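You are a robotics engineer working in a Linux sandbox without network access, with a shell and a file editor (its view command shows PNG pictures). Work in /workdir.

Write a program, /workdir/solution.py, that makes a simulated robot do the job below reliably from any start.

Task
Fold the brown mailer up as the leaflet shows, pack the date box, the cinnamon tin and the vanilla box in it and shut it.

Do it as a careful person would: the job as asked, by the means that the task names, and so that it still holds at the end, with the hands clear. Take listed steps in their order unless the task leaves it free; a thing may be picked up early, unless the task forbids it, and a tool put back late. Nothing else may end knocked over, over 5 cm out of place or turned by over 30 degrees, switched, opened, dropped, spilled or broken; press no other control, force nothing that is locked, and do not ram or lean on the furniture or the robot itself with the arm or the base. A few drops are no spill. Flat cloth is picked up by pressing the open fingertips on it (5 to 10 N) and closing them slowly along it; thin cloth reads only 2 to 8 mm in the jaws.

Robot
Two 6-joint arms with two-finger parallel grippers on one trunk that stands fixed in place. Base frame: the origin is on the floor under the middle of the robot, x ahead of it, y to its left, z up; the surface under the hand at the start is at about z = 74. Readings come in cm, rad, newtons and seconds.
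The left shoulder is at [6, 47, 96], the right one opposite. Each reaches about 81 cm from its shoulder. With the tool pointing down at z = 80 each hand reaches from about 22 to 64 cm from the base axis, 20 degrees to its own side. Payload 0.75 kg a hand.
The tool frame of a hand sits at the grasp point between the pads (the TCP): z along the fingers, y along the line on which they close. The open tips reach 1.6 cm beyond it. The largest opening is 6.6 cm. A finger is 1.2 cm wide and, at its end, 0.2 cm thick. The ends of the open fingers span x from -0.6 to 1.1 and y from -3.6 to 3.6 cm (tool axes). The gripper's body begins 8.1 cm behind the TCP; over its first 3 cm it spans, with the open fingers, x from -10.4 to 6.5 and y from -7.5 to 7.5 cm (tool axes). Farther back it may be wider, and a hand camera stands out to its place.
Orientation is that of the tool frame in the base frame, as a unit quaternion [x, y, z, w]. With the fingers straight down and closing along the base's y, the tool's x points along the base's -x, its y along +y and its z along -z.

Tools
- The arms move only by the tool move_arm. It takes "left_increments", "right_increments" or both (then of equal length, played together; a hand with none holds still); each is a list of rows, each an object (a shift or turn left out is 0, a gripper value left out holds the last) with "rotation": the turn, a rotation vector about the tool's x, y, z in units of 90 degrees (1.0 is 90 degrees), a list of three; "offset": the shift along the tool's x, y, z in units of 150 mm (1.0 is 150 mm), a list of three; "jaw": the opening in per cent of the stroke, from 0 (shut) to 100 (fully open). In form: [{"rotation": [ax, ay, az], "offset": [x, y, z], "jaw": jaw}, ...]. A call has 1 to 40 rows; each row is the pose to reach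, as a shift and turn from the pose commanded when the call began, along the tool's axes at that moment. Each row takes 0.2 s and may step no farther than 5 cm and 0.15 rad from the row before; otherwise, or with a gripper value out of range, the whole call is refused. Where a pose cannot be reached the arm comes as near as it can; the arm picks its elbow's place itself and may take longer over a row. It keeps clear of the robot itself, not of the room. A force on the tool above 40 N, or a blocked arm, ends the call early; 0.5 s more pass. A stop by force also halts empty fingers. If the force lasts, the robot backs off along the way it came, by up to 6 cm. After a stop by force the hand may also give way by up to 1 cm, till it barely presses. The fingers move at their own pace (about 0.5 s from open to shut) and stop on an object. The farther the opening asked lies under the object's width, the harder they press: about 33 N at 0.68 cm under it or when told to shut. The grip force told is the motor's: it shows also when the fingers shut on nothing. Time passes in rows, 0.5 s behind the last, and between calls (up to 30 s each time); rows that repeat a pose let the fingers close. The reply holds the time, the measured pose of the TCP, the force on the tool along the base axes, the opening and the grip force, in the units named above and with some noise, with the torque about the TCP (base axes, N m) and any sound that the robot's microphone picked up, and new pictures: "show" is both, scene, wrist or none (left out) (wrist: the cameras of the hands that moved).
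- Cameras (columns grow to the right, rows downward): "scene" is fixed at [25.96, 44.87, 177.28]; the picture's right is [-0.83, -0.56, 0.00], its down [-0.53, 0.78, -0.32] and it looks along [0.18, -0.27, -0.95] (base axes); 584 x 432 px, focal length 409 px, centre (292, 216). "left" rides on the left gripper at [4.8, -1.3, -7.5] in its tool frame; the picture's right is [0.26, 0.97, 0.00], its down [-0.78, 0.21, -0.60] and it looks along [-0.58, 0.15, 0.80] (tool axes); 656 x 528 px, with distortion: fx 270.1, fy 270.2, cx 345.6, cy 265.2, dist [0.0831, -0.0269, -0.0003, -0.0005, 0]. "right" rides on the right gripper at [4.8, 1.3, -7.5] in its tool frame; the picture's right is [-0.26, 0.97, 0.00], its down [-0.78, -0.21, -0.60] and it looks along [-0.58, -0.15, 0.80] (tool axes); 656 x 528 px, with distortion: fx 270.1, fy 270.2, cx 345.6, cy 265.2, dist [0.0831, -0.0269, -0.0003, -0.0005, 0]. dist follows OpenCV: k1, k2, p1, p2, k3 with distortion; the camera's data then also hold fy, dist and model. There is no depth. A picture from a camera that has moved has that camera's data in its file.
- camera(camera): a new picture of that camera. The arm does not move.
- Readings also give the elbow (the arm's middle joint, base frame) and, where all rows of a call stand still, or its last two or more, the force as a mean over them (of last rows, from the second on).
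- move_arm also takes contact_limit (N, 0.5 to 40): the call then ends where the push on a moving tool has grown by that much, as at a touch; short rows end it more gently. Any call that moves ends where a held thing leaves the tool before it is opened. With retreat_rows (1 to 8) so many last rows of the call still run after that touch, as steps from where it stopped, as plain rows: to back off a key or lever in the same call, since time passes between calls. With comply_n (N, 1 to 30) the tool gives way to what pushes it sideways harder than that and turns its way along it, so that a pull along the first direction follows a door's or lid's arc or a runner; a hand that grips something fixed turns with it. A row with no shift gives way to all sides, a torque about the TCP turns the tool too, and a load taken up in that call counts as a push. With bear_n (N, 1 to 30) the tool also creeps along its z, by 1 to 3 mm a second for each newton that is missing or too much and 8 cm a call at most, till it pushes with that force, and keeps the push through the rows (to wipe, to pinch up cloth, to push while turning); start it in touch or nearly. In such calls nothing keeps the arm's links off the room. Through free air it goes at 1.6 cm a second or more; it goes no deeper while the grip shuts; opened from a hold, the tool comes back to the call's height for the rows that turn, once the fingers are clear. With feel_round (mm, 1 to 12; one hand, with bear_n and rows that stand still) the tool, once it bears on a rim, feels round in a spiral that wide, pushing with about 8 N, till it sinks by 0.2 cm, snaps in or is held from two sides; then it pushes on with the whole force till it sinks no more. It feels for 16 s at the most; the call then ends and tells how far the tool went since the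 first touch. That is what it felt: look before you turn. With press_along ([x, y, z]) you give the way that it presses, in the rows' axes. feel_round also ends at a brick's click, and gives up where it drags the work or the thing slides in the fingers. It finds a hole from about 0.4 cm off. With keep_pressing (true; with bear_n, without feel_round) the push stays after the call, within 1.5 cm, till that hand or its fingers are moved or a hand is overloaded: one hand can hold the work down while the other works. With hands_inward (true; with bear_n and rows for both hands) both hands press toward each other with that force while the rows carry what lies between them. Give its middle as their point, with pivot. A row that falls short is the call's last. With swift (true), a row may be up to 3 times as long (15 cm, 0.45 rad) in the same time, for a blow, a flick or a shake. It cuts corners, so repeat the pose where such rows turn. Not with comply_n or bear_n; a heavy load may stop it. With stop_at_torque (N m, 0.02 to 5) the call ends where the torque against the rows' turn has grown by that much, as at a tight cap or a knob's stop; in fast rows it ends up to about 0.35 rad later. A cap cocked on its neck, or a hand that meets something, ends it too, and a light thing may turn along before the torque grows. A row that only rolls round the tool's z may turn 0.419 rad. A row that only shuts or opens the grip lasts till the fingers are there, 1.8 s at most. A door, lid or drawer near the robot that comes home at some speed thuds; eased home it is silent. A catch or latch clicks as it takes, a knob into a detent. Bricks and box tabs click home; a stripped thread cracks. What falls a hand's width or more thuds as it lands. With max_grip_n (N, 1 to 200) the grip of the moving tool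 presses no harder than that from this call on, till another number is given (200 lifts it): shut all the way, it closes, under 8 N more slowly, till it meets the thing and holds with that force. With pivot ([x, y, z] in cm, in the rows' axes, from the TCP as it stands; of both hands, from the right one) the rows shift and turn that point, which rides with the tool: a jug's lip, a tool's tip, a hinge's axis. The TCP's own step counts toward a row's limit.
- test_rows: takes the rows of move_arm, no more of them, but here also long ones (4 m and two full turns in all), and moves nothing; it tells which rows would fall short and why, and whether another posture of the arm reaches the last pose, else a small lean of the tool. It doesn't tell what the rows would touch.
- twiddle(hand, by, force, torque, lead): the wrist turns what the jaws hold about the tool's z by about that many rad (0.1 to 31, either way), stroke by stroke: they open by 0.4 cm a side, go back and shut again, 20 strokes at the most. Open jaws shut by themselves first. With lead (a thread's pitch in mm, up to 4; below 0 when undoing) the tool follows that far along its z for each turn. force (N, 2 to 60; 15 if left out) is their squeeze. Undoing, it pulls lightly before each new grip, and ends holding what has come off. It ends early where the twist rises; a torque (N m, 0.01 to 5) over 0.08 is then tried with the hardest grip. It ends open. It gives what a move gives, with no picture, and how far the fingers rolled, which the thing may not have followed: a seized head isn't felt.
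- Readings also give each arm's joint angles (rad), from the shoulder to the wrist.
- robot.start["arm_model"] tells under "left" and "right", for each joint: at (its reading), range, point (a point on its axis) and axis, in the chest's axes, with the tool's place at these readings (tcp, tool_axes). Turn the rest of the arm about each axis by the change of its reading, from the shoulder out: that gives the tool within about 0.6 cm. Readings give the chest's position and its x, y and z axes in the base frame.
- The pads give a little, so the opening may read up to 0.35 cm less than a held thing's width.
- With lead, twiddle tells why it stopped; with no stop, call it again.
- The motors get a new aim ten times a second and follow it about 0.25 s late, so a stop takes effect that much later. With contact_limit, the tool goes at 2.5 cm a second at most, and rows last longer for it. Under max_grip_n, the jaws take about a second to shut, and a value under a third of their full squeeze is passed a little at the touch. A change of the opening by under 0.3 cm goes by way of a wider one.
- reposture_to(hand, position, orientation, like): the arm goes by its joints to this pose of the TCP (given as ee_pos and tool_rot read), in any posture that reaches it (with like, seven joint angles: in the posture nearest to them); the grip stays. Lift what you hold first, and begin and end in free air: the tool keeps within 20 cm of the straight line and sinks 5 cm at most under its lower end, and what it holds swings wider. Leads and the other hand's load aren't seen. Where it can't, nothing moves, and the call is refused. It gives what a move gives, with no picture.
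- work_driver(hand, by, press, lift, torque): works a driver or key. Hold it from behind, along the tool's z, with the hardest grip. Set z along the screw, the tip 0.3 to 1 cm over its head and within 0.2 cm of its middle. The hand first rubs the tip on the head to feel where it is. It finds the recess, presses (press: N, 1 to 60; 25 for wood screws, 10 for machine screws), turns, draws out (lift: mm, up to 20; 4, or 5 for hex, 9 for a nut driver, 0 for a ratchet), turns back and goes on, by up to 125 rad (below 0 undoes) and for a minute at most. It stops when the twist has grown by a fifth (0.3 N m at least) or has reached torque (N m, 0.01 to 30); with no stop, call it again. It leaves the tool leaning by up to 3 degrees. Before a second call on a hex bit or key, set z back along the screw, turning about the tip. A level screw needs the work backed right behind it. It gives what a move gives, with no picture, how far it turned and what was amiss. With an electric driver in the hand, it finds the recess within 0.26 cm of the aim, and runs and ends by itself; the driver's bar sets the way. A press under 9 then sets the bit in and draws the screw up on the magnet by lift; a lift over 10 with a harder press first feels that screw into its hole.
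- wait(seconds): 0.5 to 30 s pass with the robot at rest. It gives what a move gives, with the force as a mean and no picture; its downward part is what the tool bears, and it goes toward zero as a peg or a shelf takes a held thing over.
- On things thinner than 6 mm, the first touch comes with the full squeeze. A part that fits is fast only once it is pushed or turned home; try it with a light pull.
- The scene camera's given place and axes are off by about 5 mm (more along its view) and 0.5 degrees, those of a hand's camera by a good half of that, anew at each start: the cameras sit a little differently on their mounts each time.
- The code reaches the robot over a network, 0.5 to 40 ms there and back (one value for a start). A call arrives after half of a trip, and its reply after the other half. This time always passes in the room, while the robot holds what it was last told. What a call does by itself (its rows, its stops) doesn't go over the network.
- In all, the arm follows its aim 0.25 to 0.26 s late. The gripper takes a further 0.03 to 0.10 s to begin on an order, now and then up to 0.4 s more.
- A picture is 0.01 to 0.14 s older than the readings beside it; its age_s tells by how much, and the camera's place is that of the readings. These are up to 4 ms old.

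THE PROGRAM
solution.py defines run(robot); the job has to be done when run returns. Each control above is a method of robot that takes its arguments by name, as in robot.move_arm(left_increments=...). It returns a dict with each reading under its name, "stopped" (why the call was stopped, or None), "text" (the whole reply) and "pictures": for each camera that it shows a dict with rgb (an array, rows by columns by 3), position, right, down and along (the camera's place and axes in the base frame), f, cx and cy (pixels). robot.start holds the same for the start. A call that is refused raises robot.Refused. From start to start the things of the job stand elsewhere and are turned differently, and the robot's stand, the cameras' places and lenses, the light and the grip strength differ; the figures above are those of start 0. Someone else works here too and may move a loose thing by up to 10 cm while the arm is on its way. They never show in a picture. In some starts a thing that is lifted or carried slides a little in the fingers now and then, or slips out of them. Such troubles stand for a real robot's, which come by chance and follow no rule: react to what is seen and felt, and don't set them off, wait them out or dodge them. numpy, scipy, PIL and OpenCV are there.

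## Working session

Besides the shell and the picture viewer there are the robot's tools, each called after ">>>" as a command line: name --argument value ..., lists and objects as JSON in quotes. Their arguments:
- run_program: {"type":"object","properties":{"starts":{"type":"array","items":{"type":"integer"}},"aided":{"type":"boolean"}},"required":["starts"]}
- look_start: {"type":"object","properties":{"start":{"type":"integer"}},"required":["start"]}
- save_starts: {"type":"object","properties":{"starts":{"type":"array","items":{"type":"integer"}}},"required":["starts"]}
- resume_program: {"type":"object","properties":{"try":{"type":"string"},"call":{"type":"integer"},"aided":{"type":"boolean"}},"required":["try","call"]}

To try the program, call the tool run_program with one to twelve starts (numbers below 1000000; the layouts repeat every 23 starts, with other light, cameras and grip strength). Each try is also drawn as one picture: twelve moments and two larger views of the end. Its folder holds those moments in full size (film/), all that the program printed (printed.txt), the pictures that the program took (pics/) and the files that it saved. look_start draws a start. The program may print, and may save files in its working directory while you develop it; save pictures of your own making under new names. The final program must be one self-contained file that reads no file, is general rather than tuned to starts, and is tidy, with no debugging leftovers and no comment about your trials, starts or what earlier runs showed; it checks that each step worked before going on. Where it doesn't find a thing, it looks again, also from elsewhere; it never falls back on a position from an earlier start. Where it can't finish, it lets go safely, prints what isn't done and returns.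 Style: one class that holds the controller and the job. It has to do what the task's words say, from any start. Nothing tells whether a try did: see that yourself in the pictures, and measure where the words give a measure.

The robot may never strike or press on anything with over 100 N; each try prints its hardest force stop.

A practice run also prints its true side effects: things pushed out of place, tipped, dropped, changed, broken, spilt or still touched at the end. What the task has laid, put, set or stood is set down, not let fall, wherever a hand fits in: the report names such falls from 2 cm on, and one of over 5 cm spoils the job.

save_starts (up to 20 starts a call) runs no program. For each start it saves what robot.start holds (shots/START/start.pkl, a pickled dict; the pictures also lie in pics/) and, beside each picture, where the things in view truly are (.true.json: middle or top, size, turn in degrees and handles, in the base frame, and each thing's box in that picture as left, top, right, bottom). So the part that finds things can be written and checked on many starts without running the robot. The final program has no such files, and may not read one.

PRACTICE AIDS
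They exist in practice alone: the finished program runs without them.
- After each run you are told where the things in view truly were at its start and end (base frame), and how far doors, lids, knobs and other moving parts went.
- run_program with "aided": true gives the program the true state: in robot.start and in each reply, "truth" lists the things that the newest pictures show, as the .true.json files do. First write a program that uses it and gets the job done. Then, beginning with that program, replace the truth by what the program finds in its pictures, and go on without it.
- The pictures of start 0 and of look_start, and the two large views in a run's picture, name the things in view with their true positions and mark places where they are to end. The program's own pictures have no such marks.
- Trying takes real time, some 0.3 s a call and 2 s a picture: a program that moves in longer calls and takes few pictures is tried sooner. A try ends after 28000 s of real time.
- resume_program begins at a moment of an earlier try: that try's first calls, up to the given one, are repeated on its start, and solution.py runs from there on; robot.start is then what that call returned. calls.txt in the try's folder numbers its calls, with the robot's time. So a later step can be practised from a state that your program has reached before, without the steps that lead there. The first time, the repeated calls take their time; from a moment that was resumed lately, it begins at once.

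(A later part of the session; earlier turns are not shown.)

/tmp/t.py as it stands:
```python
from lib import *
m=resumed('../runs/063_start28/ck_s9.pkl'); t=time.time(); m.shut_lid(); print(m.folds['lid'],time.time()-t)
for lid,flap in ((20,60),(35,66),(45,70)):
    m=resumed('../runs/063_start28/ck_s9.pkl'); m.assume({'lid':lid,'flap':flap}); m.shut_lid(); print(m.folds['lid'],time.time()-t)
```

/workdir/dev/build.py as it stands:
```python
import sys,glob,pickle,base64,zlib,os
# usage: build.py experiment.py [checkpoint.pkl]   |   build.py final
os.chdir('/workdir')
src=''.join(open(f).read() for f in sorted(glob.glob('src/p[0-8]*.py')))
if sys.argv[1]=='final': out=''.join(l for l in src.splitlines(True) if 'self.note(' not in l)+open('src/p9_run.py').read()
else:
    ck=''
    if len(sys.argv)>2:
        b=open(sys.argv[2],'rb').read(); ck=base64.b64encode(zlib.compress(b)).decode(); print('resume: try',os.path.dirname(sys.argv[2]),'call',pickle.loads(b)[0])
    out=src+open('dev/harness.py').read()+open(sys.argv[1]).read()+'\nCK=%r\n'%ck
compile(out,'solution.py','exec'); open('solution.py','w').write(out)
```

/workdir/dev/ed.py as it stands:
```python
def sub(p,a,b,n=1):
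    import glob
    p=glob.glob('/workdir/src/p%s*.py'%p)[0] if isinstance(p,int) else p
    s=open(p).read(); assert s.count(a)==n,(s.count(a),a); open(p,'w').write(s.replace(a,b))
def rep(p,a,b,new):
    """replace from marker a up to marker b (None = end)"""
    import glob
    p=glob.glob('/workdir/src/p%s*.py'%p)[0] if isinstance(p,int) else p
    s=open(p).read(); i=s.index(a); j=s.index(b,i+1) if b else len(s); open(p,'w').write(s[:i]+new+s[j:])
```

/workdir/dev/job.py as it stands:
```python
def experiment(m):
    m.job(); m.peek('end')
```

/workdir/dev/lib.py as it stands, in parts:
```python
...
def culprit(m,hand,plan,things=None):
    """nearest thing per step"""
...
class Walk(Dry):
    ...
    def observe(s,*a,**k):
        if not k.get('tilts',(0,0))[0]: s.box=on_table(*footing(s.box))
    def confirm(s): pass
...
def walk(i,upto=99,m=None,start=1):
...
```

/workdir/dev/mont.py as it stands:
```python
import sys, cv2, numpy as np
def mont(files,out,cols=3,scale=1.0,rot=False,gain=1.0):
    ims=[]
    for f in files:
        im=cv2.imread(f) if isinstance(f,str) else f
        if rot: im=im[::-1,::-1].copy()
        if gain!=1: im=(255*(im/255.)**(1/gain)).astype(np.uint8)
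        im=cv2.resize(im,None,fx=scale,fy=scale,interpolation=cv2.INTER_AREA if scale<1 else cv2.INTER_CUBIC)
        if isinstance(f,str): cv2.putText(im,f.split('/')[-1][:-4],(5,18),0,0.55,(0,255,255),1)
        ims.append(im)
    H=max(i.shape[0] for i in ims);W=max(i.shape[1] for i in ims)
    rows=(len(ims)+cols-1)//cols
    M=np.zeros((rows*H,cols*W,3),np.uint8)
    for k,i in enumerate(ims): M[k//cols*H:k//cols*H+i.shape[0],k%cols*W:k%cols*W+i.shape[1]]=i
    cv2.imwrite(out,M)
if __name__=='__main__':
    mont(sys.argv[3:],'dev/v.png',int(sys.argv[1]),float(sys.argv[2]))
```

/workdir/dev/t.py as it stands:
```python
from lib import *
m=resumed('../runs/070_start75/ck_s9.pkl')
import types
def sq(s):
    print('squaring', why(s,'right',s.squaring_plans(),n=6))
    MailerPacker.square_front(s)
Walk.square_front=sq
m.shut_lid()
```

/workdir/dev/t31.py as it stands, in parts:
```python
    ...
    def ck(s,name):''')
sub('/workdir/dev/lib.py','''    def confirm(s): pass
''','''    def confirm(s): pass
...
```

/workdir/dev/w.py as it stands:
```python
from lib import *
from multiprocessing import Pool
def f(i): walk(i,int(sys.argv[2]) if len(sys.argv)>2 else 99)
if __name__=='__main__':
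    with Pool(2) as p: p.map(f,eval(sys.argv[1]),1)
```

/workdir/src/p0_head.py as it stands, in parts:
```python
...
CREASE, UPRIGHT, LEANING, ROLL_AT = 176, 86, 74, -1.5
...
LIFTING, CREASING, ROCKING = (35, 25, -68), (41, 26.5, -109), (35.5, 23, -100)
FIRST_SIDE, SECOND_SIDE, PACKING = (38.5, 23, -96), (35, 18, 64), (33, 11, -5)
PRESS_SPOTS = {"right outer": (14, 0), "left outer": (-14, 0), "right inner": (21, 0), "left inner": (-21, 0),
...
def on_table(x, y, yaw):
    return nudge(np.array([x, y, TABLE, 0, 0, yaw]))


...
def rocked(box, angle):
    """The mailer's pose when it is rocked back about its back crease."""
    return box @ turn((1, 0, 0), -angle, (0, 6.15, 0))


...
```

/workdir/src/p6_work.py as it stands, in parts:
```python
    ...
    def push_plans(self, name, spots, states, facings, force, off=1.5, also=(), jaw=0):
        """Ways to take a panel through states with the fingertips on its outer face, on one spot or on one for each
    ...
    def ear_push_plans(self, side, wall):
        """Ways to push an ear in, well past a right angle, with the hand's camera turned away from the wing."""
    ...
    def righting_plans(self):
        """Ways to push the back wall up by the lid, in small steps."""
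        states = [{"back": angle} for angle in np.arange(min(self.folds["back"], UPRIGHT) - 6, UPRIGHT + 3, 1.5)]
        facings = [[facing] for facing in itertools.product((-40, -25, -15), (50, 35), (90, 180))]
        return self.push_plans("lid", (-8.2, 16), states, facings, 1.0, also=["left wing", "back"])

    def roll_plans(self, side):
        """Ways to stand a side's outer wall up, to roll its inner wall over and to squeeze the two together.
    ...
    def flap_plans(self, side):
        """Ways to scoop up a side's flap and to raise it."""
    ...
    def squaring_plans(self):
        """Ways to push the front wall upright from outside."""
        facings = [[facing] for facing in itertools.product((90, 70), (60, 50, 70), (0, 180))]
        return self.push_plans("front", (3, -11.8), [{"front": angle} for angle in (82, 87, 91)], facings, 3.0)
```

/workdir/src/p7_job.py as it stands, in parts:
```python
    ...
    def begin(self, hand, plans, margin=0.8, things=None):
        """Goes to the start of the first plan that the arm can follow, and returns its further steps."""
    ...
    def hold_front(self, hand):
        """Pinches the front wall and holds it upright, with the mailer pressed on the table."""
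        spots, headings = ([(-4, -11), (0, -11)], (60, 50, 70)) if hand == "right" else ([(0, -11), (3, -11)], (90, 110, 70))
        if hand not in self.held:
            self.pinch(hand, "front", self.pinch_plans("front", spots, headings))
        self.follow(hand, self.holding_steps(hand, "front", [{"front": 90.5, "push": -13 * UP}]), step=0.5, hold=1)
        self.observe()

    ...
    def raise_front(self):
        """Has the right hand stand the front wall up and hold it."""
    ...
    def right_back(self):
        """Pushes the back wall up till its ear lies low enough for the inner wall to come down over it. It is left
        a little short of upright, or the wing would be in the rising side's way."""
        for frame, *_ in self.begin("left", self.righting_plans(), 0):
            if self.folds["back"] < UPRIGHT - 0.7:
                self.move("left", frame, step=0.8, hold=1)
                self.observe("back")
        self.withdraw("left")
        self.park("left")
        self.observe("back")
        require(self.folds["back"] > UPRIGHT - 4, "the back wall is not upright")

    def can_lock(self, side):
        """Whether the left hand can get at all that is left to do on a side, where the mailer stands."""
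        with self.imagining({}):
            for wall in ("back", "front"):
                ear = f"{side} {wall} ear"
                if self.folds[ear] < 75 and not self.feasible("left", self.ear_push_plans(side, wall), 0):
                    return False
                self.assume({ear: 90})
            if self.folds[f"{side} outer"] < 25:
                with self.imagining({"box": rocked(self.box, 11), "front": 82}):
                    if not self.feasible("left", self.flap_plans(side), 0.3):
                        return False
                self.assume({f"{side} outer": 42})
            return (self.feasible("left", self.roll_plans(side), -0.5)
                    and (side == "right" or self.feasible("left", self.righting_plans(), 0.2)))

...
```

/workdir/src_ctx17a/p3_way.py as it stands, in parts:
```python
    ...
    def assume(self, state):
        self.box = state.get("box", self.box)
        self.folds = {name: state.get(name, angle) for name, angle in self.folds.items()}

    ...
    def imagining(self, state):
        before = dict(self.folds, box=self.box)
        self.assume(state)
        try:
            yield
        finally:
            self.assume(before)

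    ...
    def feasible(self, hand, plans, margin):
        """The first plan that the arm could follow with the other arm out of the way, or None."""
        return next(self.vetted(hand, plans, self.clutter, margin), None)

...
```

```bash
cd /workdir/dev && cat > tmp_e.py <<'EOF'
from ed import *
sub(6,'''        return self.push_plans("front", (3, -11.8), [{"front": angle} for angle in (82, 87, 91)], facings, 3.0)''',
'''        states = [{"front": angle} for angle in (82, 87, 91)]
        return self.push_plans("front", (3, -11.8), states, facings, 3.0, also=["lid", "flap"])''')
sub('/workdir/dev/lib.py','''        if not k.get('tilts',(0,0))[0]:''','''        if sys._getframe(1).f_code.co_name=='right_back': s.folds['back']=min(s.folds['back']+1.5,86)
        if not k.get('tilts',(0,0))[0]:''')
EOF
python3 tmp_e.py; OMP_NUM_THREADS=1 python3 t.py; time OMP_NUM_THREADS=1 timeout 560 python3 w.py "range(23)"
```

```text
z [ 0.06  0.86 -0.5 ] lee 0.45 clear [3.2 2.  2.4 2.8 3. ]
z [ 0.06  0.86 -0.5 ] lee 0.45 clear [3.2 2.  2.4 2.8 3. ]
z [ 0.06  0.86 -0.5 ] lee 0.44 clear [ 0.9 -0.   0.   0.3  0.4]
z [ 0.06  0.86 -0.5 ] lee 0.44 clear [ 0.9 -0.   0.   0.3  0.4]
z [ 0.05  0.76 -0.64] lee 0.49 clear [5.  3.4 3.  2.7 2.4]
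z [ 0.05  0.76 -0.64] lee 0.49 clear [5.  3.4 3.  2.7 2.4]
squaring None
 0 (35 30 -91) | (36 28 -106) 3s | (36 29 -96) 28s | (35 18 64) 5s | 4 1s | 5 1s | (33 12 -5) 2s | 7 1s | 8 1s | 9 2s
 1 (35 20 -80) | (36 23 -100) 3s | (36 23 -90) 41s | (35 18 64) 3s | 4 1s | 5 1s | (33 11 -5) 2s | 7 1s | 8 1s | 9 2s
 2 (40 23 -66) | (36 23 -100) 2s | (36 23 -90) 38s | (35 18 64) 4s | 4 1s | 5 1s | (33 11 -5) 2s | 7 1s | 8 1s | 9 2s
 3 (28 23 -86) | (36 23 -100) 3s | (36 23 -90) 37s | (35 18 64) 4s | 4 1s | 5 1s | (33 11 -5) 2s | 7 2s | 8 1s | 9 2s
 5 (36 29 -66) | (36 23 -106) 3s | (38 27 -90) 59s | (35 18 64) 3s | 4 1s | 5 1s | (33 11 -5) 1s | 7 1s | 8 1s | 9 1s
 4 (31 14 -74) | (36 20 -100) 5s | (36 22 -90) 45s | (35 15 70) 26s | 4 1s | 5 1s | (33 11 -5) 2s | 7 1s | 8 1s | 9 2s
 6 (40 24 -69) | (36 23 -100) 2s | (36 23 -90) 33s | (35 18 64) 4s | 4 1s | 5 1s | (33 11 -5) 1s | 7 1s | 8 1s | 9 2s
 7 (27 32 -93) | (36 29 -100) 4s | (38 28 -90) 34s | (35 18 64) 3s | 4 1s | 5 1s | (33 11 -5) 1s | 7 1s | 8 1s | 9 2s
 8 (32 18 -90) | (36 23 -100) 2s | (36 23 -90) 46s | (35 18 64) 4s | 4 1s | 5 1s | (33 11 -5) 2s | 7 2s | 8 1s | 9 2s
 9 (38 32 -92) | (36 27 -94) 2s | (38 26 -90) 47s | (35 18 64) 4s | 4 1s | 5 1s | (33 11 -5) 2s | 7 2s | 8 1s | 9 2s
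10 (44 27 -57) | (36 23 -100) 7s | (36 23 -90) 35s | (35 18 64) 4s | 4 1s | 5 1s | (33 11 -5) 1s | 7 1s | 8 2s | 9 2s
11 (32 25 -60) | (36 25 -100) 3s | (36 24 -96) 95s | (35 18 64) 4s | 4 1s | 5 1s | (33 11 -5) 2s | 7 1s | 8 1s | 9 2s
13 (38 11 -59) | (36 23 -100) 3s | (36 23 -90) 46s | (35 18 64) 4s | 4 1s | 5 1s | (33 11 -5) 1s | 7 1s | 8 1s | 9 1s
12 (34 25 -87) | (36 24 -100) 2s | (38 23 -90) 115s | (35 18 64) 4s | 4 1s | 5 1s | (33 11 -5) 1s | 7 1s | 8 2s | 9 2s
14 (34 20 -79) | (36 23 -100) 2s | (36 23 -90) 41s | (35 18 64) 4s | 4 1s | 5 1s | (33 11 -5) 2s | 7 1s | 8 1s | 9 2s
15 (44 28 -32) | (36 24 -100) 12s | (36 23 -90) 31s | (35 18 64) 5s | 4 1s | 5 1s | (33 11 -5) 3s | 7 2s | 8 1s | 9 2s
16 (34 32 -114) | (36 24 -106) 5s | (36 28 -96) 23s | (35 18 64) 4s | 4 1s | 5 1s | (33 12 -5) 2s | 7 2s | 8 1s | 9 2s
real	9m20.027s
user	0m1.530s
sys	0m0.208s
```

```bash
cd /workdir/dev && cat > t.py <<'EOF'
from lib import *
m=walk(2,2)
m.raise_front(); m.hold_front('right')
print({k:round(v) for k,v in m.folds.items() if v})
for site in ((38.5,23,-96),(36.5,23,-96),(36.5,23,-90),(38.5,23,-90)):
  for back in (72,75,78,84):
    with m.imagining({'box':on_table(*site[:2],np.radians(site[2])),'back':back}):
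        o=[];t0=time.time()
        for wall in ('back','front'):
            o.append(bool(m.feasible('left',m.ear_push_plans('left',wall),0))); m.assume({f'left {wall} ear':90})
        with m.imagining({"box": rocked(m.box, 11), "front": 82}): o.append(bool(m.feasible('left',m.flap_plans('left'),0.3)))
        m.assume({'left outer':42})
        o.append(bool(m.feasible('left',m.roll_plans('left'),-0.5))); o.append(bool(m.feasible('left',m.righting_plans(),0.2)))
        print(site,back,o,'%.1f'%(time.time()-t0))
        if not o[-1] and back==75: 
            for p in list(m.righting_plans())[:6]: print('   ',culprit(m,'left',p,m.clutter))
EOF
OMP_NUM_THREADS=1 python3 t.py | cut -c1-260
```

```text
 2 (40 23 -66) | (36 23 -100) 3s
{'front': 90, 'back': 75, 'left back ear': 5, 'right back ear': -15}
(38.5, 23, -96) 72 [True, True, True, True, False] 1.1
(38.5, 23, -96) 75 [True, True, True, True, False] 0.8
    lee 0.04 flap 3.9 | flap 1.5 | flap 0.6 | flap 0.4 | flap 0.2 | flap 0.2 | flap 0.4 | flap 0.5 | flap 0.7 | flap 0.8 | flap 1.0 | flap 1.1 | flap 1.3 | flap 1.4 | flap 1.5 | flap 1.7
    lee -0.02 flap 4.2 | Lwing 1.1 | flap 0.2 | Lwing 0.3 | Lwing 0.4 | Lwing 0.4 | Lwing 0.5 | Lwing 0.5 | Lwing 0.5 | Lwing 0.5 | Lwing 0.5 | Lwing 0.5 | Lwing 0.5 | Lwing 0.6 | Lwing 0.7 | Lwing 0.8
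    lee 0.26 flap 1.4 | flap -0.3 | flap -0.3 | flap -0.4 | flap -0.5 | flap -0.7 | flap -0.7 | flap -0.9 | flap -1.1 | flap -1.3 | flap -1.2 | flap -1.1 | flap -1.0 | flap -0.9 | flap -0.8 | flap -0.7
    lee 0.25 flap 1.7 | lid -0.1 | flap -1.3 | flap -1.4 | flap -1.4 | flap -1.2 | flap -1.1 | flap -0.9 | flap -0.8 | flap -0.7 | flap -0.6 | flap -0.5 | flap -0.4 | flap -0.4 | flap -0.3 | flap -0.2
    lee 0.27 flap 4.2 | Lwing 1.0 | Lwing -0.2 | Lwing -0.2 | Lwing -0.1 | Lwing -0.1 | Lwing 0.0 | Lwing 0.1 | Lwing 0.3 | Lwing 0.4 | Lwing 0.5 | Lwing 0.6 | Lwing 0.7 | Lwing 0.8 | Lwing 0.8 | Lwing 0.9
    lee 0.25 Lwing 4.0 | Lwing 0.2 | Lwing -0.2 | Lwing -0.2 | Lwing -0.1 | Lwing -0.1 | Lwing -0.1 | Lwing -0.0 | Lwing 0.0 | Lwing 0.1 | Lwing 0.1 | Lwing 0.1 | Lwing 0.2 | Lwing 0.2 | Lwing 0.3 | Lwing 0.3
(38.5, 23, -96) 78 [True, True, True, True, True] 0.6
(38.5, 23, -96) 84 [True, True, True, True, True] 0.5
(36.5, 23, -96) 72 [True, True, True, True, False] 1.2
(36.5, 23, -96) 75 [True, True, True, True, True] 0.6
(36.5, 23, -96) 78 [True, True, True, True, True] 0.7
(36.5, 23, -96) 84 [True, True, True, True, True] 0.5
(36.5, 23, -90) 72 [True, True, True, True, False] 1.2
(36.5, 23, -90) 75 [True, True, True, True, True] 0.6
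(36.5, 23, -90) 78 [True, True, True, True, True] 0.6
(36.5, 23, -90) 84 [True, True, True, True, True] 0.6
(38.5, 23, -90) 72 [True, True, True, True, False] 1.1
(38.5, 23, -90) 75 [True, True, True, True, True] 0.7
(38.5, 23, -90) 78 [True, True, True, True, True] 0.6
(38.5, 23, -90) 84 [True, True, True, True, True] 0.5
```

```bash
cd /workdir/dev && cat > tmp_e.py <<'EOF'
from ed import *
sub(6,'np.arange(min(self.folds["back"], UPRIGHT) - 6, UPRIGHT + 3, 1.5)','np.arange(min(self.folds["back"], UPRIGHT) - 3, UPRIGHT + 3, 1.5)')
sub(7,'self.begin("left", self.righting_plans(), 0)','self.begin("left", self.righting_plans(), -0.4)')
sub(7,'self.feasible("left", self.righting_plans(), 0.2)','self.feasible("left", self.righting_plans(), 0)')
EOF
python3 tmp_e.py; time OMP_NUM_THREADS=1 timeout 560 python3 w.py "[0,2,4,5,11,12,17,18,19,20,21,22]"
```

```text
 0 (35 30 -91) | (36 28 -106) 3s | (36 29 -96) 9s | (35 18 64) 4s | 4 1s | 5 1s | (33 12 -5) 2s | 7 1s | 8 1s | 9 2s
 2 (40 23 -66) | (36 23 -100) 3s | (38 23 -90) 20s | (35 18 64) 4s | 4 1s | 5 1s | (33 11 -5) 2s | 7 2s | 8 1s | 9 2s
 5 (36 29 -66) | (36 23 -106) 4s | (38 27 -90) 11s | (35 18 64) 4s | 4 1s | 5 1s | (33 11 -5) 1s | 7 1s | 8 2s | 9 2s
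 4 (31 14 -74) | (36 20 -100) 5s | (38 22 -90) 20s | (35 15 70) 26s | 4 1s | 5 1s | (33 11 -5) 2s | 7 2s | 8 1s | 9 2s
11 (32 25 -60) | (36 25 -100) 2s | (38 24 -90) 11s | (35 18 64) 3s | 4 1s | 5 1s | (33 11 -5) 2s | 7 2s | 8 1s | 9 2s
12 (34 25 -87) | (36 24 -100) 2s | (38 24 -90) 15s | (35 18 64) 4s | 4 1s | 5 1s | (33 11 -5) 1s | 7 1s | 8 2s | 9 3s
17 (38 22 -66) | (36 23 -100) 2s | (38 23 -90) 14s | (35 18 64) 4s | 4 1s | 5 1s | (33 11 -5) 3s | 7 3s | 8 1s | 9 2s
19 (38 29 -90) | (36 26 -106) 3s | (38 26 -90) 9s | (35 18 64) 5s | 4 1s | 5 2s | (33 11 -5) 3s | 7 1s | 8 1s | 9 2s
18 (34 29 -57) | (36 23 -100) 4s | (38 23 -90) 15s | (35 18 64) 5s | 4 1s | 5 1s | (33 11 -5) 3s | 7 1s | 8 1s | 9 3s
21 (50 31 6) | (36 26 -106) 5s | (38 27 -90) 12s | (35 18 64) 5s | 4 1s | 5 1s | (33 11 -5) 1s | 7 1s | 8 1s | 9 3s
20 (41 30 -54) | (36 23 -100) 8s | (38 23 -90) 13s | (35 18 64) 4s | 4 1s | 5 1s | (33 11 -5) 3s | 7 1s | 8 1s | 9 2s
22 (33 22 -86) | (36 23 -100) 2s | (38 23 -90) 16s | (35 18 64) 4s | 4 1s | 5 1s | (33 11 -5) 2s | 7 2s | 8 1s | 9 2s
real	3m29.207s
user	5m57.546s
sys	0m0.631s
```

```bash
cd /workdir/dev && cat > tmp_e.py <<'EOF'
from ed import *
sub(0,'(38.5, 23, -96), (35, 18, 64)','(38.5, 23, -90), (35, 18, 64)')
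EOF
python3 tmp_e.py; time OMP_NUM_THREADS=1 timeout 560 python3 w.py "[0,7,9,16,4,11]" 3; cd .. && python3 dev/build.py dev/job.py
```

```text
 0 (35 30 -91) | (36 28 -106) 3s | (36 29 -96) 8s
 7 (27 32 -93) | (36 29 -100) 4s | (36 29 -96) 18s
 9 (38 32 -92) | (36 27 -94) 3s | (38 27 -90) 8s
16 (34 32 -114) | (36 24 -106) 6s | (36 29 -96) 7s
 4 (31 14 -74) | (36 20 -100) 5s | (38 22 -90) 11s
11 (32 25 -60) | (36 25 -100) 3s | (38 24 -90) 9s
real	0m48.952s
user	1m26.149s
sys	0m0.364s
```

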